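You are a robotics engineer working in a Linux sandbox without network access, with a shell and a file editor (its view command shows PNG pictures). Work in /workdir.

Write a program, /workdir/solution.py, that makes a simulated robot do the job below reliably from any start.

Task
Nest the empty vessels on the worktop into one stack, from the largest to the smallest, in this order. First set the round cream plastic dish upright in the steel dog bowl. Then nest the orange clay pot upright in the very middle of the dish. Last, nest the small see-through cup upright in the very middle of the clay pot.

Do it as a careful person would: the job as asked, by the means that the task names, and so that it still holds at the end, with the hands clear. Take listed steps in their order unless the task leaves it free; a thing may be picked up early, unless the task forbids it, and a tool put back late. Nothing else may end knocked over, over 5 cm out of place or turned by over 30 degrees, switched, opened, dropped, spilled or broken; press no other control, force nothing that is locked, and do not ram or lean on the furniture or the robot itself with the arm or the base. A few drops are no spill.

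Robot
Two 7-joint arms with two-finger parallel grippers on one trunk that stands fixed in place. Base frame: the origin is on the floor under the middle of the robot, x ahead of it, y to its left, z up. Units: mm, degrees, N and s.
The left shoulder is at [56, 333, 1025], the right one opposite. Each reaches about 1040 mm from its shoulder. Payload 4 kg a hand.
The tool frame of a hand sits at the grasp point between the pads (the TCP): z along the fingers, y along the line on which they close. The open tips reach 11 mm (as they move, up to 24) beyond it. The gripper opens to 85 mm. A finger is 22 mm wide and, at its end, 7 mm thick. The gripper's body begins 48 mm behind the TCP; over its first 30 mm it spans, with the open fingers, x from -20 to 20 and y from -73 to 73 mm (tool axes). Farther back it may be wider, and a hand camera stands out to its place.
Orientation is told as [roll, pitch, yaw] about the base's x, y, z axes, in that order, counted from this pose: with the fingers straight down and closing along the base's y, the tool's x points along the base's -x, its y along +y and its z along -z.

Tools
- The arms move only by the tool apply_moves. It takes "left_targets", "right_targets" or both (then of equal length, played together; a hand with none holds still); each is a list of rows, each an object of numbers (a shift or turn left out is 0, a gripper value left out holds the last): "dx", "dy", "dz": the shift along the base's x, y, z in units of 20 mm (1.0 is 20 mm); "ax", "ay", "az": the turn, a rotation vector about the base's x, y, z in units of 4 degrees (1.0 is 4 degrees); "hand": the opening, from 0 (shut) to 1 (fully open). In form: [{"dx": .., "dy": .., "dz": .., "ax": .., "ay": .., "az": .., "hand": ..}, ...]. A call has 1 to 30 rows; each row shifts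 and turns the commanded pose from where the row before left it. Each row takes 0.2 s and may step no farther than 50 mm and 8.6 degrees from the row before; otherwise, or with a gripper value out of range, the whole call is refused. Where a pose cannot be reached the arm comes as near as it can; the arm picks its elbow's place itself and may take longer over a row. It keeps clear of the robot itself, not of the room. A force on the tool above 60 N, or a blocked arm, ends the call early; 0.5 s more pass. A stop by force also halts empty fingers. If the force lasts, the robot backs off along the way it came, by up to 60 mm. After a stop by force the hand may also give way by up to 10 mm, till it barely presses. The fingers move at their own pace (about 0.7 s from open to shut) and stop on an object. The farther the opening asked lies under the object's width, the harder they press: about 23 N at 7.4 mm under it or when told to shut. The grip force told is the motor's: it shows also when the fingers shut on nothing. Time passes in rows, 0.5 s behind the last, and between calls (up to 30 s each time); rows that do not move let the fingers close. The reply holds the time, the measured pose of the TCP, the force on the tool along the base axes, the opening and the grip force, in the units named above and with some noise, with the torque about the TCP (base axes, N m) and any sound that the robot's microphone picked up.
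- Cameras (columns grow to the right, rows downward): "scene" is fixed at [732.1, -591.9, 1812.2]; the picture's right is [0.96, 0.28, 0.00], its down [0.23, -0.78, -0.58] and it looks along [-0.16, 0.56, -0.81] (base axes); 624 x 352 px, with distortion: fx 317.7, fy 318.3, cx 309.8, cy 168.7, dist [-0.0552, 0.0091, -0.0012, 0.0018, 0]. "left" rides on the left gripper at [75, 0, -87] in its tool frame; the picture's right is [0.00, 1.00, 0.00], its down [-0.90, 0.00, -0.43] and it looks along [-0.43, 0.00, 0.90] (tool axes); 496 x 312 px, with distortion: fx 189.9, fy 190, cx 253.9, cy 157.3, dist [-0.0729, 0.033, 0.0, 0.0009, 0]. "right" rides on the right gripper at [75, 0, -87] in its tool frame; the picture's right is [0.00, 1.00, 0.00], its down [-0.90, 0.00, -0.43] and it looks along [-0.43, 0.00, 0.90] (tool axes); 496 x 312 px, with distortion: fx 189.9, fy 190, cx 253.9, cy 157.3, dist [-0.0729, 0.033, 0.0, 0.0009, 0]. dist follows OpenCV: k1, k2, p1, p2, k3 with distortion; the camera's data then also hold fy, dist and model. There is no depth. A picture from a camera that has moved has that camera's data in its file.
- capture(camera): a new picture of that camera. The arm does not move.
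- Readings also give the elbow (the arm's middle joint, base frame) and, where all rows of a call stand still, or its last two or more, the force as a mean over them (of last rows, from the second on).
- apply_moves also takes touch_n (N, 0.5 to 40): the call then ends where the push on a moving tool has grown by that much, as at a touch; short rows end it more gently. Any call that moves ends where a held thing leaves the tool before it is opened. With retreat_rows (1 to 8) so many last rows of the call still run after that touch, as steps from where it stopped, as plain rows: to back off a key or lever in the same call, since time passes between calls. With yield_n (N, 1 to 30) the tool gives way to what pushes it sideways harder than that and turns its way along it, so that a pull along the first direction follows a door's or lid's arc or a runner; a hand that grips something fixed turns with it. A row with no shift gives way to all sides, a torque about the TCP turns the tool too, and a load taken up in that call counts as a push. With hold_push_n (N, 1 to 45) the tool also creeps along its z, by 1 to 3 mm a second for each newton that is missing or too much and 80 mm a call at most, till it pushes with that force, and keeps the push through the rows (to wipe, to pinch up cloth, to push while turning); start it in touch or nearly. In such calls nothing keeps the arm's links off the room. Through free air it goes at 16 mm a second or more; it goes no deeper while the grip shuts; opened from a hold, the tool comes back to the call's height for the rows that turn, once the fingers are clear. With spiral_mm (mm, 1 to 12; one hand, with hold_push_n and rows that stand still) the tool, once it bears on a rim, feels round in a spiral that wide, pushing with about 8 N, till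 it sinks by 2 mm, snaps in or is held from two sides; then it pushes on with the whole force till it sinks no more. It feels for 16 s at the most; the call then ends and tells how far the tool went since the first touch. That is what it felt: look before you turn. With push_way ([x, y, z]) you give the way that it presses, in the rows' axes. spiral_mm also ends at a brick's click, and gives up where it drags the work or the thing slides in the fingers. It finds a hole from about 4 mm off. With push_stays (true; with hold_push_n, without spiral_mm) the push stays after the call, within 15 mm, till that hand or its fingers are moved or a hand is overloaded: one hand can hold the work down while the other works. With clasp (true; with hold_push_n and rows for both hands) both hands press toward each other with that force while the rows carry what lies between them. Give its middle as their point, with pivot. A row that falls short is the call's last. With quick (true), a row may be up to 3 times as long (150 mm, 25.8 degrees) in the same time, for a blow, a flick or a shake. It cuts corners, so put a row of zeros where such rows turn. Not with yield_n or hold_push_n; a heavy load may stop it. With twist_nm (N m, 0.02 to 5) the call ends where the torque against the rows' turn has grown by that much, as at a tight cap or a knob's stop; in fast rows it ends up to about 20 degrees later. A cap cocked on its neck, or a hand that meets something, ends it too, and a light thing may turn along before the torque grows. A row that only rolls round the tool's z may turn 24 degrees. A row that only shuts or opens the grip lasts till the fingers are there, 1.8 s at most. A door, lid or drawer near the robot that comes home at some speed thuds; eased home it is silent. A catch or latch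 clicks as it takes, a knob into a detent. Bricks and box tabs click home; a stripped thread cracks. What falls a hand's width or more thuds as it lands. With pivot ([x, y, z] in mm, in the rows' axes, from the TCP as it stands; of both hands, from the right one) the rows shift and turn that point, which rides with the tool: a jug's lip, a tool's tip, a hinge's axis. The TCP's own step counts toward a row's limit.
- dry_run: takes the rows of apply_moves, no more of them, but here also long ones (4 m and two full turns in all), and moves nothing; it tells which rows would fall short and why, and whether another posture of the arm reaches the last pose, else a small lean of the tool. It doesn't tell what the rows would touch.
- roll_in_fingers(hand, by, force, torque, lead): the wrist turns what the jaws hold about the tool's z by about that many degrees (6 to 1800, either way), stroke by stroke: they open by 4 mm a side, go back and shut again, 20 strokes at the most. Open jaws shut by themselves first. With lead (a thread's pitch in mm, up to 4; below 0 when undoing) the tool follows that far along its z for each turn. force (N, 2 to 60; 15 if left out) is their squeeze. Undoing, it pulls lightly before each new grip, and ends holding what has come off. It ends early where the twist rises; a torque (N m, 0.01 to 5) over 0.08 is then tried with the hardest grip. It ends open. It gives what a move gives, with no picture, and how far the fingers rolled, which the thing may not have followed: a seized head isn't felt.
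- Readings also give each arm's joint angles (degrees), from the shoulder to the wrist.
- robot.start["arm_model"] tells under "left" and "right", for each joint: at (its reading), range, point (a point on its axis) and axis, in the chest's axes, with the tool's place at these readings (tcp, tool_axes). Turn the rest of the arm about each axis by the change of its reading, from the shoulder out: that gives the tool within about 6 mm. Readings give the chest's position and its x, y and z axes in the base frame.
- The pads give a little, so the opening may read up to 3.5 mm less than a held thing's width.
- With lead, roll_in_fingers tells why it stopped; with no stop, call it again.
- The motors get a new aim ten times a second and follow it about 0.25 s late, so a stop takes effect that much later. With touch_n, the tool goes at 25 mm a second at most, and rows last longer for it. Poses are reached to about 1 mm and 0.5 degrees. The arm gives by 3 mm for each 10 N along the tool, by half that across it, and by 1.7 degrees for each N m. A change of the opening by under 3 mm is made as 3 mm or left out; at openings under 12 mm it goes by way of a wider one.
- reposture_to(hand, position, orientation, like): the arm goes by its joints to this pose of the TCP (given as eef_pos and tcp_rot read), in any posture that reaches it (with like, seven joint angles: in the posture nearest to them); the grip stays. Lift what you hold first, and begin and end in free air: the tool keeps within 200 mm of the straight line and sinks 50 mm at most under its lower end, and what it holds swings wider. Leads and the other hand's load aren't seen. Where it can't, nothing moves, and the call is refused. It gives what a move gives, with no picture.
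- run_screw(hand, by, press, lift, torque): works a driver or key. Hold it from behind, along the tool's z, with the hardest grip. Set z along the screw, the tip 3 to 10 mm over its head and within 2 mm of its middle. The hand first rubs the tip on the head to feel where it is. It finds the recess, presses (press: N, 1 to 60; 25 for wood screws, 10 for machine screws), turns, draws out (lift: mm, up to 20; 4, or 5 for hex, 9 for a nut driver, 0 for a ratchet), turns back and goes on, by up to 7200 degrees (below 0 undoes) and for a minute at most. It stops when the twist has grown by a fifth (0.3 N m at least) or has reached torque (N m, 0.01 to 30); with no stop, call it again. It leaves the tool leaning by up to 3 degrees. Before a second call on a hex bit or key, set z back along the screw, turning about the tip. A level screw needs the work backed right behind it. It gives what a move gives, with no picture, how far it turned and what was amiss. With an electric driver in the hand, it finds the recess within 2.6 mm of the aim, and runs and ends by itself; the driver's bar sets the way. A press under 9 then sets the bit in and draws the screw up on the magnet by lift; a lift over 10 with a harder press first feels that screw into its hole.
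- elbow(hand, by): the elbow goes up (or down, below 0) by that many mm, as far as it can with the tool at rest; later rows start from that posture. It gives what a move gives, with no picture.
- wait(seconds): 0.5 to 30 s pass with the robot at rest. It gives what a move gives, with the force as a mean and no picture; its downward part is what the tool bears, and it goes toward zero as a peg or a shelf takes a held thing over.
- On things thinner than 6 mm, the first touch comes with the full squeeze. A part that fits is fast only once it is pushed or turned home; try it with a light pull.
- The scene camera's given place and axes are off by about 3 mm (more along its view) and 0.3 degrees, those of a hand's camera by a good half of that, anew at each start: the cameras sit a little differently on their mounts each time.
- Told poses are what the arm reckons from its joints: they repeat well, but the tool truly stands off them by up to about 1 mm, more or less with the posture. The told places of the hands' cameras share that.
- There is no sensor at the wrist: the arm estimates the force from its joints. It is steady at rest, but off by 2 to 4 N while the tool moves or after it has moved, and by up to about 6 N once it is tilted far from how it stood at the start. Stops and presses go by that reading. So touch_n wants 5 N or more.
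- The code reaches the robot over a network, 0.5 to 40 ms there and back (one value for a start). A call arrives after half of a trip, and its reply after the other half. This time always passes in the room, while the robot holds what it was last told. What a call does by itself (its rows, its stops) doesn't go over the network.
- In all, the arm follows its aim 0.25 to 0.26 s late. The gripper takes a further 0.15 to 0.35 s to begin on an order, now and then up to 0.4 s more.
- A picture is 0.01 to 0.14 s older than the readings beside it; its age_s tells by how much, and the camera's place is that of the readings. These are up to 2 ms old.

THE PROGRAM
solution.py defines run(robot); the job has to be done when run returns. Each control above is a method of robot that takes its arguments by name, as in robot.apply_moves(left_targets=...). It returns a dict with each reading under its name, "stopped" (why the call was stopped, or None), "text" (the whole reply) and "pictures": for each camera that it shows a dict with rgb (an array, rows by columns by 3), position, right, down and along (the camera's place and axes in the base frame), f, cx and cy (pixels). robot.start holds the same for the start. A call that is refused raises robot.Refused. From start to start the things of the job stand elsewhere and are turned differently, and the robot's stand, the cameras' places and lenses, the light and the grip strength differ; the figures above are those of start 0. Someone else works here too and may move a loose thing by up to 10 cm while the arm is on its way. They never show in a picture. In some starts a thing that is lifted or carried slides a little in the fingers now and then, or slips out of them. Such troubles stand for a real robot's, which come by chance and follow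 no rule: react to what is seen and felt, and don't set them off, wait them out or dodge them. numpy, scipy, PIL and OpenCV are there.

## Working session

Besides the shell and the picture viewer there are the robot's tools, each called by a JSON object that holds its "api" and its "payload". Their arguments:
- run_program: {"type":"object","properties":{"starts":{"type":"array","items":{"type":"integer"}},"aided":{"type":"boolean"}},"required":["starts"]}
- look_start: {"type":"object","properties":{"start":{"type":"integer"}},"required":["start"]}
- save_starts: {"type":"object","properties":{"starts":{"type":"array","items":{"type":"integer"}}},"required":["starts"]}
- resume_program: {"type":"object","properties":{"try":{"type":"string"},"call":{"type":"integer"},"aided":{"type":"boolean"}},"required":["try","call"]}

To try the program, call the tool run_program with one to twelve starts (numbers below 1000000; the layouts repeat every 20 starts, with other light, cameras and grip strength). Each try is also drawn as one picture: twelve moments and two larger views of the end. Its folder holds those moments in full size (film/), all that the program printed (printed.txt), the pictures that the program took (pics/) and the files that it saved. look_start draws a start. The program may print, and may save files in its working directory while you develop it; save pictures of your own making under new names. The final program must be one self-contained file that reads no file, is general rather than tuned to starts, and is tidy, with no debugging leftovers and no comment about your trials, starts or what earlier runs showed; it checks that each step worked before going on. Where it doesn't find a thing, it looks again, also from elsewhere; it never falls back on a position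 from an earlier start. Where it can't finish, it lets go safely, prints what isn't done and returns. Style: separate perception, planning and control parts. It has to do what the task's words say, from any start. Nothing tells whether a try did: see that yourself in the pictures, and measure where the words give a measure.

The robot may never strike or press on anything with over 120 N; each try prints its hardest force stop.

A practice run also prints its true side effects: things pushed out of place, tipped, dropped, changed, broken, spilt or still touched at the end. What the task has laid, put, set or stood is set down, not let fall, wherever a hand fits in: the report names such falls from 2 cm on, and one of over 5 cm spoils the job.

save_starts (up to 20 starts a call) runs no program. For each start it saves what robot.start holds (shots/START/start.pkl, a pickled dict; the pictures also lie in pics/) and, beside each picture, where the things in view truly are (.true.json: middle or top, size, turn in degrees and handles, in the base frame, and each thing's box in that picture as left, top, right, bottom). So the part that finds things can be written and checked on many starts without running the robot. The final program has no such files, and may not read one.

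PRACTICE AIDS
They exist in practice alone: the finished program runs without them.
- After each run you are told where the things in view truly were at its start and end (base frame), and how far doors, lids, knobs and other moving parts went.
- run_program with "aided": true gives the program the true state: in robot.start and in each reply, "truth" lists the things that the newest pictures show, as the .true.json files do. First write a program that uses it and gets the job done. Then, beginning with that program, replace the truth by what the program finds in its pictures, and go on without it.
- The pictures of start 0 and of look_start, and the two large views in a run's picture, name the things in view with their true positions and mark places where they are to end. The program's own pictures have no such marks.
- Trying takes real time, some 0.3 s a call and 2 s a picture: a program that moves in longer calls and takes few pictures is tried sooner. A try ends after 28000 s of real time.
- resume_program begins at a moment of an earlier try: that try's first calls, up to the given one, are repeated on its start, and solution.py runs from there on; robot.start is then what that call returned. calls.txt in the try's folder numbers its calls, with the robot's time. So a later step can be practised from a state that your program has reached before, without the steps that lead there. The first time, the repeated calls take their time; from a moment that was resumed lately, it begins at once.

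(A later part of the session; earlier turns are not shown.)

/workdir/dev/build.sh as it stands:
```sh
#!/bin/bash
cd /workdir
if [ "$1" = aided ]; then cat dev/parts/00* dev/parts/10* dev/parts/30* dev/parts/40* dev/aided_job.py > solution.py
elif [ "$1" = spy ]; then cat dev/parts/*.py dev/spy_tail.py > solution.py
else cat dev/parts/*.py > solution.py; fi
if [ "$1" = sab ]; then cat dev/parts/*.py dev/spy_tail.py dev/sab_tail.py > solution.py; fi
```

{"api": "run_program", "payload": {"starts": [67,68,83,84,85,86], "aided": true}}

```text
start 67: the program ran to its end; ended at 670 s after 356 calls; force stops 0; side effects: none; picture: runs/023_start67/film.png
truly, at the start (base frame, mm): soaking dish middle [795.0, 225.0, 934.0], turned -90.0 degrees; dog bowl middle [646.0, -231.0, 937.0], turned -11.0 degrees; clay pot middle [694.0, 68.0, 950.0], turned -80.0 degrees; dosing cup middle [773.0, -45.0, 939.0], turned -34.0 degrees; washer programme dial middle [405.0, -156.0, 809.0], turned to 0.0 degrees (shut 0.0, open 315.0); iron plug middle [674.0, 251.0, 925.0], turned -140.0 degrees; washer delay key middle [403.0, -50.0, 790.0], slid to -0.0 (shut 0.0, open 2.0); soap drawer middle [482.0, 207.0, 790.0], slid to 0.0 (shut 0.0, open 190.0); washer extra rinse key middle [403.0, -2.0, 790.0], slid to -0.0 (shut 0.0, open 2.0); washer start key middle [404.0, -246.0, 796.0], slid to -0.0 (shut 0.0, open 2.0); iron cord middle [757.0, 276.0, 991.0]; washer spin key middle [403.0, 41.0, 790.0], slid to -0.0 (shut 0.0, open 2.0); washer temperature key middle [403.0, 76.0, 790.0], slid to -0.0 (shut 0.0, open 2.0)
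truly, at the end (base frame, mm): soaking dish middle [647.0, -219.0, 938.0], turned -129.0 degrees; dog bowl middle [646.0, -231.0, 937.0], turned -11.0 degrees; clay pot middle [647.0, -220.0, 958.0], turned 110.0 degrees; dosing cup middle [646.0, -220.0, 951.0], turned 115.0 degrees
truly, parts that move: washer programme dial turns from 0 (shut) to 315 (open) degrees: 0 at the start, 0 to 0 on the way, 0 at the end; washer delay key slides from 0 (shut) to 2 (open) mm: -0 at the start, -0 to -0 on the way, -0 at the end; soap drawer slides from 0 (shut) to 190 (open) mm: 0 at the start, 0 to 0 on the way, 0 at the end; washer extra rinse key slides from 0 (shut) to 2 (open) mm: -0 at the start, -0 to -0 on the way, -0 at the end; washer start key slides from 0 (shut) to 2 (open) mm: -0 at the start, -0 to -0 on the way, -0 at the end; washer spin key slides from 0 (shut) to 2 (open) mm: -0 at the start, -0 to -0 on the way, -0 at the end; washer temperature key slides from 0 (shut) to 2 (open) mm: -0 at the start, -0 to -0 on the way, -0 at the end; black iron heat dial turns from 0 (shut) to 240 (open) degrees: 0 at the start, 0 to 0 on the way, 0 at the end

start 68: the program ran to its end; ended at 512 s after 259 calls; force stops 0; side effects: none; picture: runs/023_start68/film.png
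truly, at the start (base frame, mm): soaking dish middle [745.0, 225.0, 934.0], turned -90.0 degrees; dog bowl middle [483.0, -213.0, 937.0], turned 9.0 degrees; clay pot middle [589.0, 47.0, 950.0], turned -180.0 degrees; dosing cup middle [722.0, 23.0, 939.0], turned -149.0 degrees; iron plug middle [624.0, 251.0, 925.0], turned -140.0 degrees; iron cord middle [707.0, 276.0, 991.0]; soap drawer middle [432.0, 207.0, 790.0], slid to 0.0 (shut 0.0, open 190.0); washer programme dial middle [355.0, -156.0, 809.0], turned to 0.0 degrees (shut 0.0, open 315.0); washer temperature key middle [353.0, 76.0, 790.0], slid to -0.0 (shut 0.0, open 2.0); washer start key middle [354.0, -246.0, 796.0], slid to -0.0 (shut 0.0, open 2.0); washer delay key middle [353.0, -50.0, 790.0], slid to -0.0 (shut 0.0, open 2.0); washer spin key middle [353.0, 41.0, 790.0], slid to -0.0 (shut 0.0, open 2.0); washer extra rinse key middle [353.0, -2.0, 790.0], slid to -0.0 (shut 0.0, open 2.0)
truly, at the end (base frame, mm): soaking dish middle [482.0, -216.0, 938.0], turned -77.0 degrees; dog bowl middle [480.0, -216.0, 937.0], turned 11.0 degrees; clay pot middle [482.0, -215.0, 958.0], turned -162.0 degrees; dosing cup middle [481.0, -215.0, 951.0], turned -146.0 degrees
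truly, parts that move: soap drawer slides from 0 (shut) to 190 (open) mm: 0 at the start, 0 to 0 on the way, 0 at the end; washer programme dial turns from 0 (shut) to 315 (open) degrees: 0 at the start, 0 to 0 on the way, 0 at the end; washer temperature key slides from 0 (shut) to 2 (open) mm: -0 at the start, -0 to -0 on the way, -0 at the end; washer start key slides from 0 (shut) to 2 (open) mm: -0 at the start, -0 to -0 on the way, -0 at the end; washer delay key slides from 0 (shut) to 2 (open) mm: -0 at the start, -0 to -0 on the way, -0 at the end; washer spin key slides from 0 (shut) to 2 (open) mm: -0 at the start, -0 to -0 on the way, -0 at the end; washer extra rinse key slides from 0 (shut) to 2 (open) mm: -0 at the start, -0 to -0 on the way, -0 at the end; black iron heat dial turns from 0 (shut) to 240 (open) degrees: 0 at the start, 0 to 0 on the way, 0 at the end

start 83: the program ran to its end; ended at 404 s after 229 calls; force stops 0; side effects: none; picture: runs/023_start83/film.png
truly, at the start (base frame, mm): soaking dish middle [795.0, 275.0, 934.0], turned -90.0 degrees; dog bowl middle [511.0, -113.0, 937.0], turned -109.0 degrees; clay pot middle [467.0, 216.0, 950.0], turned -61.0 degrees; dosing cup middle [773.0, 19.0, 939.0], turned 114.0 degrees; iron plug middle [674.0, 301.0, 925.0], turned -140.0 degrees; washer programme dial middle [405.0, -106.0, 809.0], turned to 0.0 degrees (shut 0.0, open 315.0); soap drawer middle [482.0, 257.0, 790.0], slid to 0.0 (shut 0.0, open 190.0); washer temperature key middle [403.0, 126.0, 790.0], slid to -0.0 (shut 0.0, open 2.0); washer delay key middle [403.0, 0.0, 790.0], slid to -0.0 (shut 0.0, open 2.0); washer extra rinse key middle [403.0, 48.0, 790.0], slid to -0.0 (shut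 0.0, open 2.0); washer spin key middle [403.0, 91.0, 790.0], slid to -0.0 (shut 0.0, open 2.0); iron cord middle [757.0, 326.0, 991.0]; washer start key middle [404.0, -196.0, 796.0], slid to -0.0 (shut 0.0, open 2.0)
truly, at the end (base frame, mm): soaking dish middle [511.0, -113.0, 938.0], turned -90.0 degrees; dog bowl middle [511.0, -113.0, 937.0], turned -109.0 degrees; clay pot middle [509.0, -113.0, 958.0], turned -59.0 degrees; dosing cup middle [508.0, -114.0, 951.0], turned 140.0 degrees
truly, parts that move: washer programme dial turns from 0 (shut) to 315 (open) degrees: 0 at the start, 0 to 0 on the way, 0 at the end; soap drawer slides from 0 (shut) to 190 (open) mm: 0 at the start, 0 to 0 on the way, 0 at the end; washer temperature key slides from 0 (shut) to 2 (open) mm: -0 at the start, -0 to -0 on the way, -0 at the end; washer delay key slides from 0 (shut) to 2 (open) mm: -0 at the start, -0 to -0 on the way, -0 at the end; washer extra rinse key slides from 0 (shut) to 2 (open) mm: -0 at the start, -0 to -0 on the way, -0 at the end; washer spin key slides from 0 (shut) to 2 (open) mm: -0 at the start, -0 to -0 on the way, -0 at the end; washer start key slides from 0 (shut) to 2 (open) mm: -0 at the start, -0 to -0 on the way, -0 at the end; black iron heat dial turns from 0 (shut) to 240 (open) degrees: 0 at the start, 0 to 0 on the way, 0 at the end

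start 84: the program ran to its end; ended at 648 s after 326 calls; force stops 0; side effects: none; picture: runs/023_start84/film.png
truly, at the start (base frame, mm): soaking dish middle [695.0, 275.0, 934.0], turned -90.0 degrees; dog bowl middle [506.0, -251.0, 937.0], turned -60.0 degrees; clay pot middle [558.0, 134.0, 950.0], turned 98.0 degrees; dosing cup middle [680.0, 55.0, 939.0], turned 1.0 degrees; iron plug middle [574.0, 301.0, 925.0], turned -140.0 degrees; iron cord middle [657.0, 326.0, 991.0]; washer programme dial middle [305.0, -106.0, 809.0], turned to 0.0 degrees (shut 0.0, open 315.0); soap drawer middle [382.0, 257.0, 790.0], slid to 0.0 (shut 0.0, open 190.0); black iron heat dial middle [759.0, 403.0, 1030.0], turned to 0.0 degrees (shut 0.0, open 240.0); bleach cap middle [818.0, 312.0, 1178.0], turned -66.0 degrees
truly, at the end (base frame, mm): soaking dish middle [504.0, -254.0, 938.0], turned -88.0 degrees; dog bowl middle [506.0, -251.0, 937.0], turned -60.0 degrees; clay pot middle [504.0, -253.0, 958.0], turned 84.0 degrees; dosing cup middle [505.0, -253.0, 951.0], turned 31.0 degrees; iron cord middle [657.0, 326.0, 991.0]; iron plug middle [574.0, 301.0, 925.0], turned -140.0 degrees
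truly, parts that move: washer programme dial turns from 0 (shut) to 315 (open) degrees: 0 at the start, 0 to 0 on the way, 0 at the end; soap drawer slides from 0 (shut) to 190 (open) mm: 0 at the start, 0 to 0 on the way, 0 at the end; black iron heat dial turns from 0 (shut) to 240 (open) degrees: 0 at the start, 0 to 0 on the way, 0 at the end; left tiled wall socket switch turns from -10 (shut) to 10 (open) degrees: -10 at the start, -10 to -10 on the way, -10 at the end; right tiled wall socket switch turns from -10 (shut) to 10 (open) degrees: -10 at the start, -10 to -10 on the way, -10 at the end; washer spur switch turns from -10 (shut) to 10 (open) degrees: 10 at the start, 10 to 10 on the way, 10 at the end; washer start key slides from 0 (shut) to 2 (open) mm: -0 at the start, -0 to -0 on the way, -0 at the end

start 85: the program ran to its end; ended at 515 s after 271 calls; force stops 0; side effects: none; picture: runs/023_start85/film.png
truly, at the start (base frame, mm): soaking dish middle [795.0, 225.0, 934.0], turned -90.0 degrees; dog bowl middle [646.0, -315.0, 937.0], turned 144.0 degrees; clay pot middle [616.0, 19.0, 950.0], turned 13.0 degrees; dosing cup middle [670.0, -94.0, 939.0], turned 152.0 degrees; washer programme dial middle [405.0, -156.0, 809.0], turned to 0.0 degrees (shut 0.0, open 315.0); washer temperature key middle [403.0, 76.0, 790.0], slid to -0.0 (shut 0.0, open 2.0); washer spin key middle [403.0, 41.0, 790.0], slid to -0.0 (shut 0.0, open 2.0); soap drawer middle [482.0, 207.0, 790.0], slid to 0.0 (shut 0.0, open 190.0); washer start key middle [404.0, -246.0, 796.0], slid to -0.0 (shut 0.0, open 2.0); washer delay key middle [403.0, -50.0, 790.0], slid to -0.0 (shut 0.0, open 2.0); washer extra rinse key middle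 [403.0, -2.0, 790.0], slid to -0.0 (shut 0.0, open 2.0); iron plug middle [674.0, 251.0, 925.0], turned -140.0 degrees
truly, at the end (base frame, mm): soaking dish middle [646.0, -312.0, 938.0], turned -104.0 degrees; dog bowl middle [646.0, -315.0, 937.0], turned 144.0 degrees; clay pot middle [646.0, -313.0, 958.0], turned 16.0 degrees; dosing cup middle [646.0, -313.0, 951.0], turned -163.0 degrees
truly, parts that move: washer programme dial turns from 0 (shut) to 315 (open) degrees: 0 at the start, 0 to 0 on the way, 0 at the end; washer temperature key slides from 0 (shut) to 2 (open) mm: -0 at the start, -0 to -0 on the way, -0 at the end; washer spin key slides from 0 (shut) to 2 (open) mm: -0 at the start, -0 to -0 on the way, -0 at the end; soap drawer slides from 0 (shut) to 190 (open) mm: 0 at the start, 0 to 0 on the way, 0 at the end; washer start key slides from 0 (shut) to 2 (open) mm: -0 at the start, -0 to -0 on the way, -0 at the end; washer delay key slides from 0 (shut) to 2 (open) mm: -0 at the start, -0 to -0 on the way, -0 at the end; washer extra rinse key slides from 0 (shut) to 2 (open) mm: -0 at the start, -0 to -0 on the way, -0 at the end; black iron heat dial turns from 0 (shut) to 240 (open) degrees: 0 at the start, 0 to 0 on the way, 0 at the end

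start 86: the program ran to its end; ended at 385 s after 204 calls; force stops 0; side effects: none; picture: runs/023_start86/film.png
truly, at the start (base frame, mm): soaking dish middle [745.0, 275.0, 934.0], turned -90.0 degrees; dog bowl middle [533.0, -252.0, 937.0], turned 8.0 degrees; clay pot middle [629.0, 75.0, 950.0], turned -168.0 degrees; dosing cup middle [707.0, -136.0, 939.0], turned -164.0 degrees; washer programme dial middle [355.0, -106.0, 809.0], turned to 0.0 degrees (shut 0.0, open 315.0); washer temperature key middle [353.0, 126.0, 790.0], slid to -0.0 (shut 0.0, open 2.0); washer delay key middle [353.0, 0.0, 790.0], slid to -0.0 (shut 0.0, open 2.0); washer start key middle [354.0, -196.0, 796.0], slid to -0.0 (shut 0.0, open 2.0); washer spin key middle [353.0, 91.0, 790.0], slid to -0.0 (shut 0.0, open 2.0); iron plug middle [624.0, 301.0, 925.0], turned -140.0 degrees; soap drawer middle [432.0, 257.0, 790.0], slid to 0.0 (shut 0.0, open 190.0); washer extra rinse key middle [353.0, 48.0, 790.0], slid to -0.0 (shut 0.0, open 2.0); iron cord middle [707.0, 326.0, 991.0]
truly, at the end (base frame, mm): soaking dish middle [534.0, -252.0, 938.0], turned -61.0 degrees; dog bowl middle [533.0, -252.0, 937.0], turned 8.0 degrees; clay pot middle [534.0, -253.0, 958.0], turned -157.0 degrees; dosing cup middle [534.0, -253.0, 951.0], turned -160.0 degrees
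truly, parts that move: washer programme dial turns from 0 (shut) to 315 (open) degrees: 0 at the start, 0 to 0 on the way, 0 at the end; washer temperature key slides from 0 (shut) to 2 (open) mm: -0 at the start, -0 to -0 on the way, -0 at the end; washer delay key slides from 0 (shut) to 2 (open) mm: -0 at the start, -0 to -0 on the way, -0 at the end; washer start key slides from 0 (shut) to 2 (open) mm: -0 at the start, -0 to -0 on the way, -0 at the end; washer spin key slides from 0 (shut) to 2 (open) mm: -0 at the start, -0 to -0 on the way, -0 at the end; soap drawer slides from 0 (shut) to 190 (open) mm: 0 at the start, 0 to 0 on the way, 0 at the end; washer extra rinse key slides from 0 (shut) to 2 (open) mm: -0 at the start, -0 to -0 on the way, -0 at the end; black iron heat dial turns from 0 (shut) to 240 (open) degrees: 0 at the start, 0 to 0 on the way, 0 at the end
```

```bash
cd /workdir/dev && python3 summ.py 023; cat ../runs/023_start67/printed.txt | head -20; grep -n "SABOT\|^==\|^!!\|soaking dish \[" ../runs/023_start67/log.txt | head -60
```

```text
67 END 669.6 dr Dar Dr Pr ! ! Par Pr+ Cr ! ! Pr Car ! Cal Cr | held 0.52 0.0 0.13 nest 0.22|0.64 cal 0.62 0.65 elb 354 off 12.2 1.4 1.0
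       1 SABOTAGE clay pot height 75 from bowl 112
       2 slip.
       1 SABOTAGE cup height 109 from bowl 50
       1 the cup caught on something on its way down.
68 END 512.3 Cal dr Dl Pr ! ! Par Pr Cr ! ! Cr | held 0.11 0.42 0.05 nest 0.21|0.63 cal 0.52 0.57 elb 332 off 2.0 1.0 1.0
       1 SABOTAGE clay pot height 75 from bowl 108
       2 slip.
       1 SABOTAGE cup height 40 from bowl 214
83 END 403.9 dl Dl Pl ! ! Pl+ Cl ! ! Car Cr | held 0.46 0.15 0.05 nest 0.19|0.61 cal 0.54 0.59 elb 385 off 1.0 1.4 1.0
       1 SABOTAGE clay pot height 24 from bowl 267
       2 slip.
       1 SABOTAGE cup height 76 from bowl 175
84 END 648.4 Pal dr Dal Dl Pr ! ! Par Pr Cr ! ! ! Car Cr | held 0.05 0.48 0.14 nest 0.19|0.55 cal 0.62 0.58 elb 346 off 3.6 1.0 1.0
       1 SABOTAGE clay pot height 62 from bowl 163
       2 slip.
       1 SABOTAGE cup height 109 from bowl 77
       1 the cup is not where it seemed to be.
85 END 515.3 dr ! dr Dr Pr ! ! Pr Cr ! ! Car Pr Cr | held 0.51 0.29 0.18 nest 0.22|0.53 cal 0.61 0.59 elb 339 off 1.0 2.0 1.0
       1 the dish is not at the fingers.
       1 SABOTAGE clay pot height 48 from bowl 182
       2 slip.
       1 SABOTAGE cup height 109 from bowl 2
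86 END 385.4 dr Dl Pr ! ! Pr Cr ! ! Cr | held 0.49 0.26 0.13 nest 0.20|0.66 cal 0.64 0.55 elb 347 off 1.0 1.4 2.0
       1 SABOTAGE clay pot height 53 from bowl 176
       2 slip.
       1 SABOTAGE cup height 59 from bowl 193
1:      * soaking dish [795, 225, 934] tilt 0 [910.0, 959.0]
28:== DRAG dish right [  69. -155.    0.] corner [796. 222. 910.]
43:      * soaking dish [848, 79, 934] tilt 0 [910.0, 959.0]
45:      * soaking dish [848, 86, 934] tilt 0 [910.0, 959.0]
68:== MOVE dish right lean 41 turn [  0.   0. -15.] open 26.0 [848.  87. 910.] -> [ 849. -181.  910.] None
83:      * soaking dish [848, 85, 936] tilt 2 [909.0, 963.0]
87:      * soaking dish [848, 85, 961] tilt 2 [934.0, 988.0]
91:      * soaking dish [854, -183, 958] tilt 4 [929.0, 988.0]
93:      * soaking dish [855, -184, 936] tilt 3 [908.0, 965.0]
96:      * soaking dish [855, -184, 934] tilt 0 [910.0, 959.0]
98:      * soaking dish [854, -186, 934] tilt 0 [910.0, 959.0]
119:== MOVE dish right lean 23 turn [0. 0. 0.] open 26.0 [ 854. -185.  910.] -> [ 646. -230.  914.] dog bowl
135:      * soaking dish [853, -187, 936] tilt 2 [909.0, 963.0]
139:      * soaking dish [853, -186, 960] tilt 2 [933.0, 987.0]
144:      * soaking dish [647, -232, 1010] tilt 2 [983.0, 1036.0]
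149:      * soaking dish [648, -230, 1009] tilt 2 [983.0, 1036.0]
151:      * soaking dish [648, -232, 958] tilt 2 [931.0, 985.0]
157:      * soaking dish [648, -231, 940] tilt 2 [913.0, 967.0]
159:      * soaking dish [649, -230, 938] tilt 0 [914.0, 963.0]
181:== MOVE clay pot right lean 24 turn [0. 0. 0.] open 26.0 [694.  67. 910.] -> [ 649. -229.  918.] dish
212:!! SABOTAGE clay pot height 75 from bowl 112
217:!! Looking again: slip.
238:== MOVE clay pot right lean 14 turn [  87.  -55. -119.] open 85.0 [634. -37. 940.] -> [641. -30. 910.] None
287:== MOVE clay pot right lean 12 turn [0. 0. 0.] open 26.0 [640. -30. 910.] -> [ 648. -228.  918.] dish
379:== MOVE cup right lean 18 turn [0. 0. 0.] open 13.0 [773. -43. 910.] -> [ 650. -228.  922.] clay pot
403:!! SABOTAGE cup height 109 from bowl 50
407:      * soaking dish [649, -229, 940] tilt 3 [912.0, 968.0]
411:      * soaking dish [648, -219, 938] tilt 0 [914.0, 963.0]
416:!! Looking again: slip.
432:== MOVE clay pot right lean 0 turn [0. 0. 0.] open 16.0 [ 648. -225.  918.] -> [ 648. -220.  918.] dish
491:== MOVE cup right lean 27 turn [ 0. -0.  0.] open 85.0 [ 783. -183.  933.] -> [551.   0. 933.] None
532:!! Looking again: the cup caught on something on its way down.
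551:== MOVE cup left lean 24 turn [ 52. -63.  25.] open 85.0 [553.  -0. 933.] -> [551.   0. 910.] None
600:== MOVE cup right lean 6 turn [0. 0. 0.] open 13.0 [549.   1. 910.] -> [ 647. -219.  922.] clay pot
659:!! The stack is complete.
```

```bash
cd /workdir && dev/build.sh final && python3 dev/unused.py && wc -l solution.py && grep -n "open(\|pickle\|import " solution.py && cp solution.py dev/final_v1.py
```

```text
def run
1546 solution.py
6:from contextlib import suppress
7:from dataclasses import dataclass, field, replace
8:from itertools import chain, islice, product
10:import cv2
11:import numpy as np
12:from scipy.spatial import cKDTree
13:from scipy.spatial.transform import Rotation
```

{"api": "run_program", "payload": {"starts": [100,101,102,103,104,105,106,107,108,109]}}

```text
start 100: the program ran to its end; ended at 381 s after 190 calls; force stops 0; side effects: none; picture: runs/024_start100/film.png
truly, at the start (base frame, mm): soaking dish middle [795.0, 275.0, 934.0], turned -90.0 degrees; dog bowl middle [654.0, -279.0, 937.0], turned 101.0 degrees; clay pot middle [501.0, 206.0, 950.0], turned 62.0 degrees; dosing cup middle [619.0, 22.0, 939.0], turned -47.0 degrees; washer programme dial middle [405.0, -106.0, 809.0], turned to 0.0 degrees (shut 0.0, open 315.0)
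truly, at the end (base frame, mm): soaking dish middle [654.0, -279.0, 938.0], turned -91.0 degrees; dog bowl middle [654.0, -279.0, 937.0], turned 101.0 degrees; clay pot middle [652.0, -280.0, 958.0], turned 52.0 degrees; dosing cup middle [652.0, -280.0, 951.0], turned -45.0 degrees
truly, parts that move: washer programme dial turns from 0 (shut) to 315 (open) degrees: 0 at the start, 0 to 0 on the way, 0 at the end; washer start key slides from 0 (shut) to 2 (open) mm: -0 at the start, -0 to -0 on the way, -0 at the end; black iron heat dial turns from 0 (shut) to 240 (open) degrees: 0 at the start, 0 to 0 on the way, 0 at the end; soap drawer slides from 0 (shut) to 190 (open) mm: 0 at the start, 0 to 0 on the way, 0 at the end; washer spur switch turns from -10 (shut) to 10 (open) degrees: 10 at the start, 10 to 10 on the way, 10 at the end
Looking again: the right hand did not arrive: stopped in row 16 (right hand): the held thing left the tool; the commanded pose is now the measured one.
Looking again: the clay pot or something near it has been moved.
The stack is complete.

start 101: the program ran to its end; ended at 261 s after 137 calls; force stops 0; side effects: none; picture: runs/024_start101/film.png
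truly, at the start (base frame, mm): soaking dish middle [695.0, 225.0, 934.0], turned -90.0 degrees; dog bowl middle [415.0, -250.0, 937.0], turned -57.0 degrees; clay pot middle [353.0, 55.0, 950.0], turned 37.0 degrees; dosing cup middle [661.0, -206.0, 939.0], turned -176.0 degrees; iron plug middle [574.0, 252.0, 925.0], turned -140.0 degrees; washer programme dial middle [305.0, -156.0, 809.0], turned to 0.0 degrees (shut 0.0, open 315.0); iron cord middle [657.0, 277.0, 991.0]; soap drawer middle [382.0, 207.0, 790.0], slid to 0.0 (shut 0.0, open 190.0); washer start key middle [304.0, -246.0, 796.0], slid to -0.0 (shut 0.0, open 2.0); washer temperature key middle [303.0, 76.0, 790.0], slid to -0.0 (shut 0.0, open 2.0); washer delay key middle [303.0, -50.0, 790.0], slid to -0.0 (shut 0.0, open 2.0); washer spin key middle [303.0, 41.0, 790.0], slid to -0.0 (shut 0.0, open 2.0); washer extra rinse key middle [303.0, -2.0, 790.0], slid to -0.0 (shut 0.0, open 2.0)
truly, at the end (base frame, mm): soaking dish middle [417.0, -250.0, 938.0], turned -80.0 degrees; dog bowl middle [415.0, -250.0, 937.0], turned -57.0 degrees; clay pot middle [417.0, -248.0, 958.0], turned 40.0 degrees; dosing cup middle [417.0, -249.0, 951.0], turned -177.0 degrees; iron cord middle [657.0, 276.0, 991.0]; iron plug middle [574.0, 252.0, 925.0], turned -140.0 degrees
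truly, parts that move: washer programme dial turns from 0 (shut) to 315 (open) degrees: 0 at the start, 0 to 0 on the way, 0 at the end; soap drawer slides from 0 (shut) to 190 (open) mm: 0 at the start, 0 to 0 on the way, 0 at the end; washer start key slides from 0 (shut) to 2 (open) mm: -0 at the start, -0 to -0 on the way, -0 at the end; washer temperature key slides from 0 (shut) to 2 (open) mm: -0 at the start, -0 to -0 on the way, -0 at the end; washer delay key slides from 0 (shut) to 2 (open) mm: -0 at the start, -0 to -0 on the way, -0 at the end; washer spin key slides from 0 (shut) to 2 (open) mm: -0 at the start, -0 to -0 on the way, -0 at the end; washer extra rinse key slides from 0 (shut) to 2 (open) mm: -0 at the start, -0 to -0 on the way, -0 at the end; black iron heat dial turns from 0 (shut) to 240 (open) degrees: 0 at the start, 0 to 0 on the way, 0 at the end
The stack is complete.

start 102: the program ran to its end; ended at 326 s after 168 calls; force stops 0; side effects: none; picture: runs/024_start102/film.png
truly, at the start (base frame, mm): soaking dish middle [795.0, 275.0, 934.0], turned -90.0 degrees; dog bowl middle [497.0, -232.0, 937.0], turned -100.0 degrees; clay pot middle [506.0, 159.0, 950.0], turned 168.0 degrees; dosing cup middle [700.0, 54.0, 939.0], turned 87.0 degrees; washer temperature key middle [403.0, 126.0, 790.0], slid to -0.0 (shut 0.0, open 2.0); washer spin key middle [403.0, 91.0, 790.0], slid to -0.0 (shut 0.0, open 2.0); washer programme dial middle [405.0, -106.0, 809.0], turned to 0.0 degrees (shut 0.0, open 315.0); washer extra rinse key middle [403.0, 48.0, 790.0], slid to -0.0 (shut 0.0, open 2.0); soap drawer middle [482.0, 257.0, 790.0], slid to 0.0 (shut 0.0, open 190.0); washer delay key middle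 [403.0, 0.0, 790.0], slid to -0.0 (shut 0.0, open 2.0); washer start key middle [404.0, -196.0, 796.0], slid to -0.0 (shut 0.0, open 2.0); iron plug middle [674.0, 301.0, 925.0], turned -140.0 degrees
truly, at the end (base frame, mm): soaking dish middle [498.0, -232.0, 938.0], turned -90.0 degrees; dog bowl middle [497.0, -232.0, 937.0], turned -100.0 degrees; clay pot middle [498.0, -233.0, 958.0], turned -170.0 degrees; dosing cup middle [498.0, -233.0, 951.0], turned 98.0 degrees
truly, parts that move: washer temperature key slides from 0 (shut) to 2 (open) mm: -0 at the start, -0 to -0 on the way, -0 at the end; washer spin key slides from 0 (shut) to 2 (open) mm: -0 at the start, -0 to -0 on the way, -0 at the end; washer programme dial turns from 0 (shut) to 315 (open) degrees: 0 at the start, 0 to 0 on the way, 0 at the end; washer extra rinse key slides from 0 (shut) to 2 (open) mm: -0 at the start, -0 to -0 on the way, -0 at the end; soap drawer slides from 0 (shut) to 190 (open) mm: 0 at the start, 0 to 0 on the way, 0 at the end; washer delay key slides from 0 (shut) to 2 (open) mm: -0 at the start, -0 to -0 on the way, -0 at the end; washer start key slides from 0 (shut) to 2 (open) mm: -0 at the start, -0 to -0 on the way, -0 at the end; black iron heat dial turns from 0 (shut) to 240 (open) degrees: 0 at the start, 0 to 0 on the way, 0 at the end
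Looking again: the right hand did not arrive: stopped in row 1 (right hand): the force on the tool changed by as much as was asked; the commanded pose now lies on the row's line, as far along as the tool got.
The stack is complete.

start 103: the program ran to its end; ended at 252 s after 134 calls; force stops 0; side effects: none; picture: runs/024_start103/film.png
truly, at the start (base frame, mm): soaking dish middle [795.0, 275.0, 934.0], turned -90.0 degrees; dog bowl middle [511.0, -113.0, 937.0], turned -109.0 degrees; clay pot middle [467.0, 216.0, 950.0], turned -61.0 degrees; dosing cup middle [773.0, 19.0, 939.0], turned 114.0 degrees; washer programme dial middle [405.0, -106.0, 809.0], turned to 0.0 degrees (shut 0.0, open 315.0)
truly, at the end (base frame, mm): soaking dish middle [512.0, -113.0, 938.0], turned -91.0 degrees; dog bowl middle [511.0, -113.0, 937.0], turned -109.0 degrees; clay pot middle [512.0, -112.0, 958.0], turned -70.0 degrees; dosing cup middle [512.0, -113.0, 951.0], turned 125.0 degrees
truly, parts that move: washer programme dial turns from 0 (shut) to 315 (open) degrees: 0 at the start, 0 to 0 on the way, 0 at the end; washer start key slides from 0 (shut) to 2 (open) mm: -0 at the start, -0 to -0 on the way, -0 at the end; black iron heat dial turns from 0 (shut) to 240 (open) degrees: 0 at the start, 0 to 0 on the way, 0 at the end; soap drawer slides from 0 (shut) to 190 (open) mm: 0 at the start, 0 to 0 on the way, 0 at the end; left tiled wall socket switch turns from -10 (shut) to 10 (open) degrees: -10 at the start, -10 to -10 on the way, -10 at the end; right tiled wall socket switch turns from -10 (shut) to 10 (open) degrees: -10 at the start, -10 to -10 on the way, -10 at the end; washer spur switch turns from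 -10 (shut) to 10 (open) degrees: 10 at the start, 10 to 10 on the way, 10 at the end
The stack is complete.

start 104: the program ran to its end; ended at 414 s after 193 calls; force stops 0; side effects: none; picture: runs/024_start104/film.png
truly, at the start (base frame, mm): soaking dish middle [695.0, 275.0, 934.0], turned -90.0 degrees; dog bowl middle [506.0, -251.0, 937.0], turned -60.0 degrees; clay pot middle [558.0, 134.0, 950.0], turned 98.0 degrees; dosing cup middle [680.0, 55.0, 939.0], turned 1.0 degrees; iron plug middle [574.0, 301.0, 925.0], turned -140.0 degrees; iron cord middle [657.0, 326.0, 991.0]; washer programme dial middle [305.0, -106.0, 809.0], turned to 0.0 degrees (shut 0.0, open 315.0); soap drawer middle [382.0, 257.0, 790.0], slid to 0.0 (shut 0.0, open 190.0); black iron heat dial middle [759.0, 403.0, 1030.0], turned to 0.0 degrees (shut 0.0, open 240.0); bleach cap middle [818.0, 312.0, 1178.0], turned -66.0 degrees
truly, at the end (base frame, mm): soaking dish middle [508.0, -254.0, 938.0], turned -104.0 degrees; dog bowl middle [506.0, -251.0, 937.0], turned -60.0 degrees; clay pot middle [509.0, -253.0, 958.0], turned 95.0 degrees; dosing cup middle [510.0, -253.0, 951.0], turned -8.0 degrees; iron cord middle [657.0, 326.0, 991.0]; iron plug middle [574.0, 301.0, 925.0], turned -140.0 degrees
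truly, parts that move: washer programme dial turns from 0 (shut) to 315 (open) degrees: 0 at the start, 0 to 0 on the way, 0 at the end; soap drawer slides from 0 (shut) to 190 (open) mm: 0 at the start, 0 to 0 on the way, 0 at the end; black iron heat dial turns from 0 (shut) to 240 (open) degrees: 0 at the start, 0 to 0 on the way, 0 at the end; right tiled wall socket switch turns from -10 (shut) to 10 (open) degrees: -10 at the start, -10 to -10 on the way, -10 at the end; washer spur switch turns from -10 (shut) to 10 (open) degrees: 10 at the start, 10 to 10 on the way, 10 at the end
Looking again: the dish or something near it has been moved.
The stack is complete.

start 105: the program ran to its end; ended at 269 s after 140 calls; force stops 0; side effects: none; picture: runs/024_start105/film.png
truly, at the start (base frame, mm): soaking dish middle [795.0, 225.0, 934.0], turned -90.0 degrees; dog bowl middle [646.0, -315.0, 937.0], turned 144.0 degrees; clay pot middle [616.0, 19.0, 950.0], turned 13.0 degrees; dosing cup middle [670.0, -94.0, 939.0], turned 152.0 degrees; washer programme dial middle [405.0, -156.0, 809.0], turned to 0.0 degrees (shut 0.0, open 315.0); washer start key middle [404.0, -246.0, 796.0], slid to -0.0 (shut 0.0, open 2.0); washer delay key middle [403.0, -50.0, 790.0], slid to -0.0 (shut 0.0, open 2.0); washer extra rinse key middle [403.0, -2.0, 790.0], slid to -0.0 (shut 0.0, open 2.0); washer temperature key middle [403.0, 76.0, 790.0], slid to -0.0 (shut 0.0, open 2.0); washer spin key middle [403.0, 41.0, 790.0], slid to -0.0 (shut 0.0, open 2.0); soap drawer middle [482.0, 207.0, 790.0], slid to 0.0 (shut 0.0, open 190.0); iron plug middle [674.0, 252.0, 925.0], turned -140.0 degrees
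truly, at the end (base frame, mm): soaking dish middle [645.0, -314.0, 938.0], turned -90.0 degrees; dog bowl middle [646.0, -315.0, 937.0], turned 144.0 degrees; clay pot middle [645.0, -315.0, 958.0], turned 7.0 degrees; dosing cup middle [644.0, -315.0, 951.0], turned 150.0 degrees
truly, parts that move: washer programme dial turns from 0 (shut) to 315 (open) degrees: 0 at the start, 0 to 0 on the way, 0 at the end; washer start key slides from 0 (shut) to 2 (open) mm: -0 at the start, -0 to -0 on the way, -0 at the end; washer delay key slides from 0 (shut) to 2 (open) mm: -0 at the start, -0 to -0 on the way, -0 at the end; washer extra rinse key slides from 0 (shut) to 2 (open) mm: -0 at the start, -0 to -0 on the way, -0 at the end; washer temperature key slides from 0 (shut) to 2 (open) mm: -0 at the start, -0 to -0 on the way, -0 at the end; washer spin key slides from 0 (shut) to 2 (open) mm: -0 at the start, -0 to -0 on the way, -0 at the end; soap drawer slides from 0 (shut) to 190 (open) mm: 0 at the start, 0 to 0 on the way, 0 at the end; black iron heat dial turns from 0 (shut) to 240 (open) degrees: 0 at the start, 0 to 0 on the way, 0 at the end
The stack is complete.

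start 106: the program ran to its end; ended at 336 s after 183 calls; force stops 0; side effects: none; picture: runs/024_start106/film.png
truly, at the start (base frame, mm): soaking dish middle [745.0, 275.0, 934.0], turned -90.0 degrees; dog bowl middle [533.0, -252.0, 937.0], turned 8.0 degrees; clay pot middle [629.0, 75.0, 950.0], turned -168.0 degrees; dosing cup middle [707.0, -136.0, 939.0], turned -164.0 degrees; washer programme dial middle [355.0, -106.0, 809.0], turned to 0.0 degrees (shut 0.0, open 315.0); washer start key middle [354.0, -196.0, 796.0], slid to -0.0 (shut 0.0, open 2.0); washer temperature key middle [353.0, 126.0, 790.0], slid to -0.0 (shut 0.0, open 2.0); washer spin key middle [353.0, 91.0, 790.0], slid to -0.0 (shut 0.0, open 2.0); washer extra rinse key middle [353.0, 48.0, 790.0], slid to -0.0 (shut 0.0, open 2.0); iron plug middle [624.0, 301.0, 925.0], turned -140.0 degrees; washer delay key middle [353.0, 0.0, 790.0], slid to -0.0 (shut 0.0, open 2.0); soap drawer middle [432.0, 257.0, 790.0], slid to 0.0 (shut 0.0, open 190.0); iron cord middle [707.0, 326.0, 991.0]
truly, at the end (base frame, mm): soaking dish middle [533.0, -254.0, 938.0], turned -100.0 degrees; dog bowl middle [533.0, -252.0, 937.0], turned 8.0 degrees; clay pot middle [533.0, -254.0, 958.0], turned -165.0 degrees; dosing cup middle [533.0, -255.0, 951.0], turned -160.0 degrees
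truly, parts that move: washer programme dial turns from 0 (shut) to 315 (open) degrees: 0 at the start, 0 to 0 on the way, 0 at the end; washer start key slides from 0 (shut) to 2 (open) mm: -0 at the start, -0 to -0 on the way, -0 at the end; washer temperature key slides from 0 (shut) to 2 (open) mm: -0 at the start, -0 to -0 on the way, -0 at the end; washer spin key slides from 0 (shut) to 2 (open) mm: -0 at the start, -0 to -0 on the way, -0 at the end; washer extra rinse key slides from 0 (shut) to 2 (open) mm: -0 at the start, -0 to -0 on the way, -0 at the end; washer delay key slides from 0 (shut) to 2 (open) mm: -0 at the start, -0 to -0 on the way, -0 at the end; soap drawer slides from 0 (shut) to 190 (open) mm: 0 at the start, 0 to 0 on the way, 0 at the end; black iron heat dial turns from 0 (shut) to 240 (open) degrees: 0 at the start, 0 to 0 on the way, 0 at the end
The stack is complete.

start 107: the program ran to its end; ended at 337 s after 190 calls; force stops 0; side effects: none; picture: runs/024_start107/film.png
truly, at the start (base frame, mm): soaking dish middle [795.0, 225.0, 934.0], turned -90.0 degrees; dog bowl middle [646.0, -231.0, 937.0], turned -11.0 degrees; clay pot middle [694.0, 68.0, 950.0], turned -80.0 degrees; dosing cup middle [773.0, -45.0, 939.0], turned -34.0 degrees; washer programme dial middle [405.0, -156.0, 809.0], turned to 0.0 degrees (shut 0.0, open 315.0); washer delay key middle [403.0, -50.0, 790.0], slid to -0.0 (shut 0.0, open 2.0); washer extra rinse key middle [403.0, -2.0, 790.0], slid to -0.0 (shut 0.0, open 2.0); washer start key middle [404.0, -246.0, 796.0], slid to -0.0 (shut 0.0, open 2.0); washer spin key middle [403.0, 41.0, 790.0], slid to -0.0 (shut 0.0, open 2.0); washer temperature key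 middle [403.0, 76.0, 790.0], slid to -0.0 (shut 0.0, open 2.0)
truly, at the end (base frame, mm): soaking dish middle [647.0, -232.0, 938.0], turned -90.0 degrees; dog bowl middle [646.0, -231.0, 937.0], turned -11.0 degrees; clay pot middle [647.0, -231.0, 958.0], turned -84.0 degrees; dosing cup middle [647.0, -232.0, 951.0], turned -41.0 degrees
truly, parts that move: washer programme dial turns from 0 (shut) to 315 (open) degrees: 0 at the start, 0 to 0 on the way, 0 at the end; washer delay key slides from 0 (shut) to 2 (open) mm: -0 at the start, -0 to -0 on the way, -0 at the end; washer extra rinse key slides from 0 (shut) to 2 (open) mm: -0 at the start, -0 to -0 on the way, -0 at the end; washer start key slides from 0 (shut) to 2 (open) mm: -0 at the start, -0 to -0 on the way, -0 at the end; washer spin key slides from 0 (shut) to 2 (open) mm: -0 at the start, -0 to -0 on the way, -0 at the end; washer temperature key slides from 0 (shut) to 2 (open) mm: -0 at the start, -0 to -0 on the way, -0 at the end; black iron heat dial turns from 0 (shut) to 240 (open) degrees: 0 at the start, 0 to 0 on the way, 0 at the end; soap drawer slides from 0 (shut) to 190 (open) mm: 0 at the start, 0 to 0 on the way, 0 at the end
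The stack is complete.

start 108: the program ran to its end; ended at 408 s after 214 calls; force stops 0; side effects: none; picture: runs/024_start108/film.png
truly, at the start (base frame, mm): soaking dish middle [745.0, 225.0, 934.0], turned -90.0 degrees; dog bowl middle [483.0, -213.0, 937.0], turned 9.0 degrees; clay pot middle [589.0, 47.0, 950.0], turned -180.0 degrees; dosing cup middle [722.0, 23.0, 939.0], turned -149.0 degrees; washer programme dial middle [355.0, -156.0, 809.0], turned to 0.0 degrees (shut 0.0, open 315.0); iron plug middle [624.0, 251.0, 925.0], turned -140.0 degrees; washer delay key middle [353.0, -50.0, 790.0], slid to -0.0 (shut 0.0, open 2.0); washer start key middle [354.0, -246.0, 796.0], slid to -0.0 (shut 0.0, open 2.0); washer temperature key middle [353.0, 76.0, 790.0], slid to -0.0 (shut 0.0, open 2.0); soap drawer middle [432.0, 207.0, 790.0], slid to 0.0 (shut 0.0, open 190.0); washer extra rinse key middle [353.0, -2.0, 790.0], slid to -0.0 (shut 0.0, open 2.0); washer spin key middle [353.0, 41.0, 790.0], slid to -0.0 (shut 0.0, open 2.0); iron cord middle [707.0, 276.0, 991.0]
truly, at the end (base frame, mm): soaking dish middle [481.0, -213.0, 938.0], turned -87.0 degrees; dog bowl middle [483.0, -213.0, 937.0], turned 9.0 degrees; clay pot middle [480.0, -215.0, 958.0], turned 170.0 degrees; dosing cup middle [480.0, -215.0, 951.0], turned -146.0 degrees
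truly, parts that move: washer programme dial turns from 0 (shut) to 315 (open) degrees: 0 at the start, 0 to 0 on the way, 0 at the end; washer delay key slides from 0 (shut) to 2 (open) mm: -0 at the start, -0 to -0 on the way, -0 at the end; washer start key slides from 0 (shut) to 2 (open) mm: -0 at the start, -0 to -0 on the way, -0 at the end; washer temperature key slides from 0 (shut) to 2 (open) mm: -0 at the start, -0 to -0 on the way, -0 at the end; soap drawer slides from 0 (shut) to 190 (open) mm: 0 at the start, 0 to 0 on the way, 0 at the end; washer extra rinse key slides from 0 (shut) to 2 (open) mm: -0 at the start, -0 to -0 on the way, -0 at the end; washer spin key slides from 0 (shut) to 2 (open) mm: -0 at the start, -0 to -0 on the way, -0 at the end; black iron heat dial turns from 0 (shut) to 240 (open) degrees: 0 at the start, 0 to 0 on the way, 0 at the end
Looking again: the cup or something near it has been moved.
Looking again: the left hand did not arrive: stopped in row 7 (left hand): the held thing left the tool; the commanded pose is now the measured one.
The stack is complete.

start 109: the program ran to its end; ended at 268 s after 154 calls; force stops 0; side effects: none; picture: runs/024_start109/film.png
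truly, at the start (base frame, mm): soaking dish middle [745.0, 225.0, 934.0], turned -90.0 degrees; dog bowl middle [469.0, -176.0, 937.0], turned -37.0 degrees; clay pot middle [524.0, 44.0, 950.0], turned -54.0 degrees; dosing cup middle [716.0, -225.0, 939.0], turned 129.0 degrees; iron plug middle [624.0, 251.0, 925.0], turned -140.0 degrees; washer temperature key middle [353.0, 76.0, 790.0], slid to -0.0 (shut 0.0, open 2.0); washer spin key middle [353.0, 41.0, 790.0], slid to -0.0 (shut 0.0, open 2.0); soap drawer middle [432.0, 207.0, 790.0], slid to 0.0 (shut 0.0, open 190.0); washer programme dial middle [355.0, -156.0, 809.0], turned to 0.0 degrees (shut 0.0, open 315.0); washer extra rinse key middle [353.0, -2.0, 790.0], slid to -0.0 (shut 0.0, open 2.0); iron cord middle [707.0, 276.0, 991.0]; washer start key middle [354.0, -246.0, 796.0], slid to -0.0 (shut 0.0, open 2.0); washer delay key middle [353.0, -50.0, 790.0], slid to -0.0 (shut 0.0, open 2.0)
truly, at the end (base frame, mm): soaking dish middle [470.0, -175.0, 938.0], turned -96.0 degrees; dog bowl middle [469.0, -176.0, 937.0], turned -37.0 degrees; clay pot middle [469.0, -173.0, 958.0], turned -53.0 degrees; dosing cup middle [469.0, -173.0, 951.0], turned 128.0 degrees
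truly, parts that move: washer temperature key slides from 0 (shut) to 2 (open) mm: -0 at the start, -0 to -0 on the way, -0 at the end; washer spin key slides from 0 (shut) to 2 (open) mm: -0 at the start, -0 to -0 on the way, -0 at the end; soap drawer slides from 0 (shut) to 190 (open) mm: 0 at the start, 0 to 0 on the way, 0 at the end; washer programme dial turns from 0 (shut) to 315 (open) degrees: 0 at the start, 0 to 0 on the way, 0 at the end; washer extra rinse key slides from 0 (shut) to 2 (open) mm: -0 at the start, -0 to -0 on the way, -0 at the end; washer start key slides from 0 (shut) to 2 (open) mm: -0 at the start, -0 to -0 on the way, -0 at the end; washer delay key slides from 0 (shut) to 2 (open) mm: -0 at the start, -0 to -0 on the way, -0 at the end; black iron heat dial turns from 0 (shut) to 240 (open) degrees: 0 at the start, 0 to 0 on the way, 0 at the end
The stack is complete.
```

View /workdir/runs/024_start108/film.png

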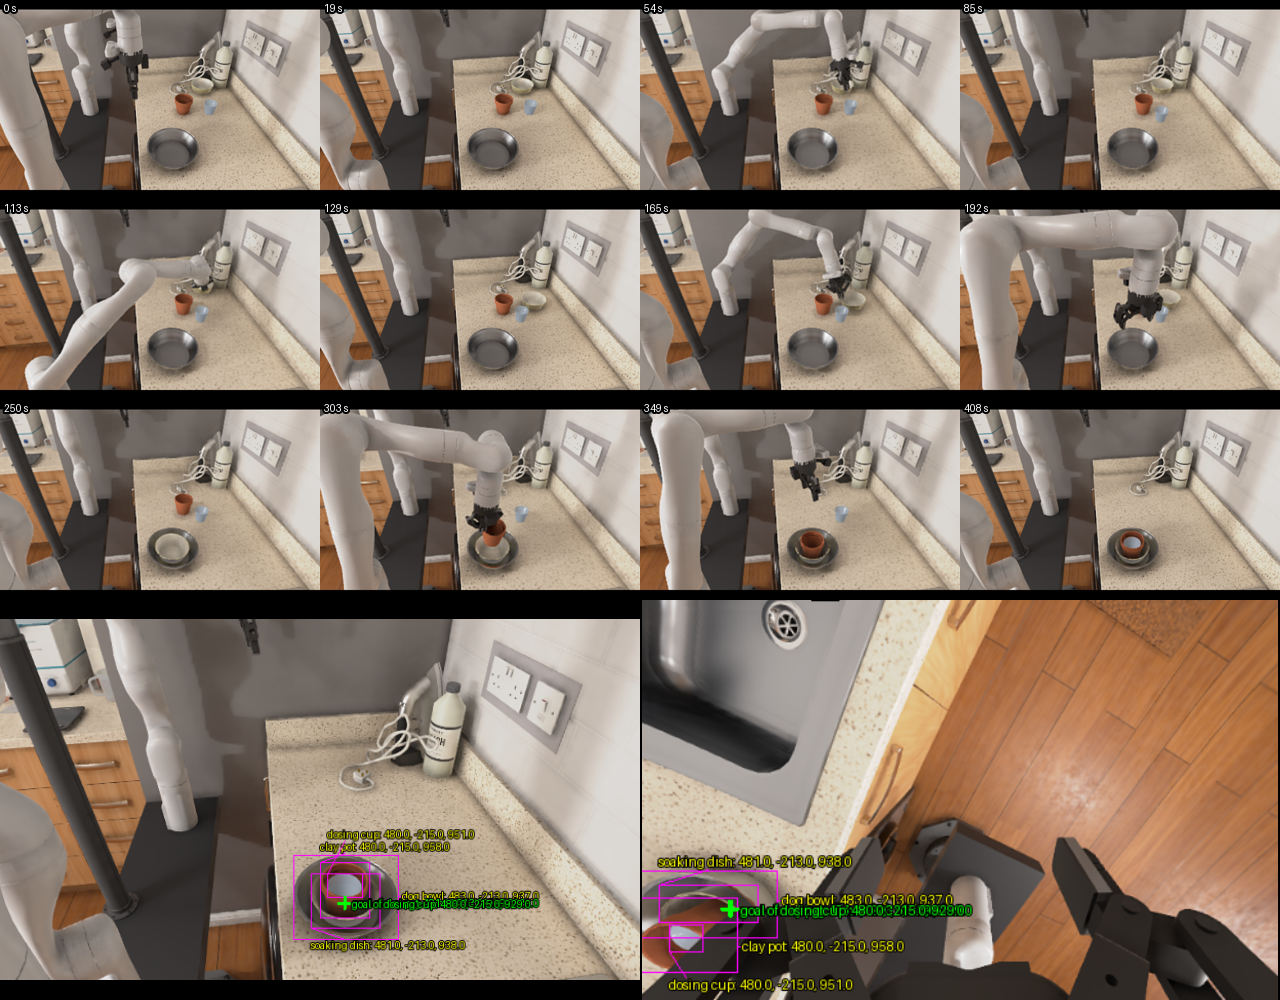

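```bash
cd /workdir; ls runs/024_start108 runs/024_start108/film; head -c 1500 runs/024_start102/calls.txt; grep -n "left the tool\|changed by" runs/024_start1*/calls.txt | cut -c1-260
```

```text
runs/024_start108:
calls.txt
film
film.png
pics
printed.txt
solution.py

runs/024_start108/film:
00_0s.png
01_19s.png
02_54s.png
03_85s.png
04_113s.png
05_129s.png
06_165s.png
07_192s.png
08_250s.png
09_303s.png
10_349s.png
11_408s.png
1 8.3 s reposture_to
2 16.1 s reposture_to
3 16.2 s capture
4 22.0 s reposture_to
5 22.1 s capture
6 23.2 s apply_moves
7 23.3 s capture
8 27.2 s apply_moves
9 31.8 s reposture_to
10 34.6 s reposture_to
11 34.6 s capture
12 36.0 s apply_moves
13 36.0 s capture
14 41.7 s apply_moves
15 48.6 s reposture_to
16 50.4 s apply_moves
17 52.7 s apply_moves
18 52.7 s capture
19 53.8 s apply_moves
20 53.9 s capture
21 56.5 s apply_moves
22 56.5 s capture
23 60.1 s apply_moves
24 60.8 s apply_moves
25 62.3 s apply_moves
26 64.7 s apply_moves
27 72.2 s reposture_to
28 72.3 s capture
29 78.0 s reposture_to
30 78.9 s apply_moves
31 79.0 s capture
32 83.3 s apply_moves
33 87.8 s reposture_to
34 90.0 s reposture_to
35 91.9 s apply_moves
36 93.7 s apply_moves
37 93.7 s capture
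38 96.3 s apply_moves
39 101.4 s reposture_to
40 103.1 s apply_moves
41 104.5 s apply_moves
42 104.5 s capture
43 106.4 s apply_moves
44 106.5 s capture
45 109.5 s apply_moves
46 109.5 s capture
47 111.2 s apply_moves
48 111.3 s capture
49 112.6 s apply_moves
50 112.6 s capture
51 120.0 s apply_moves
52 121.3 s apply_moves
53 121.3 s capture
54 122.7 s apply_moves
55 123.4 s apply_moves
56 124.1 s apply_moves
57 126.7 s apply_moves
58 126.8 s capture
59 128.1 s apply_moves
60 130.1 s apply_moves
61 131.2 s apply_moves
62 132.3 s apply_moves
63 134.1 s apply_moves
64 138.1 s reposture_to
65 138.1 s capture
66 143.7 s reposture_to
67 144.6 s apply_moves
68 144.6 s capture
69 148.0 s apply_moves
70 152.6 s reposture_to
71 1
```

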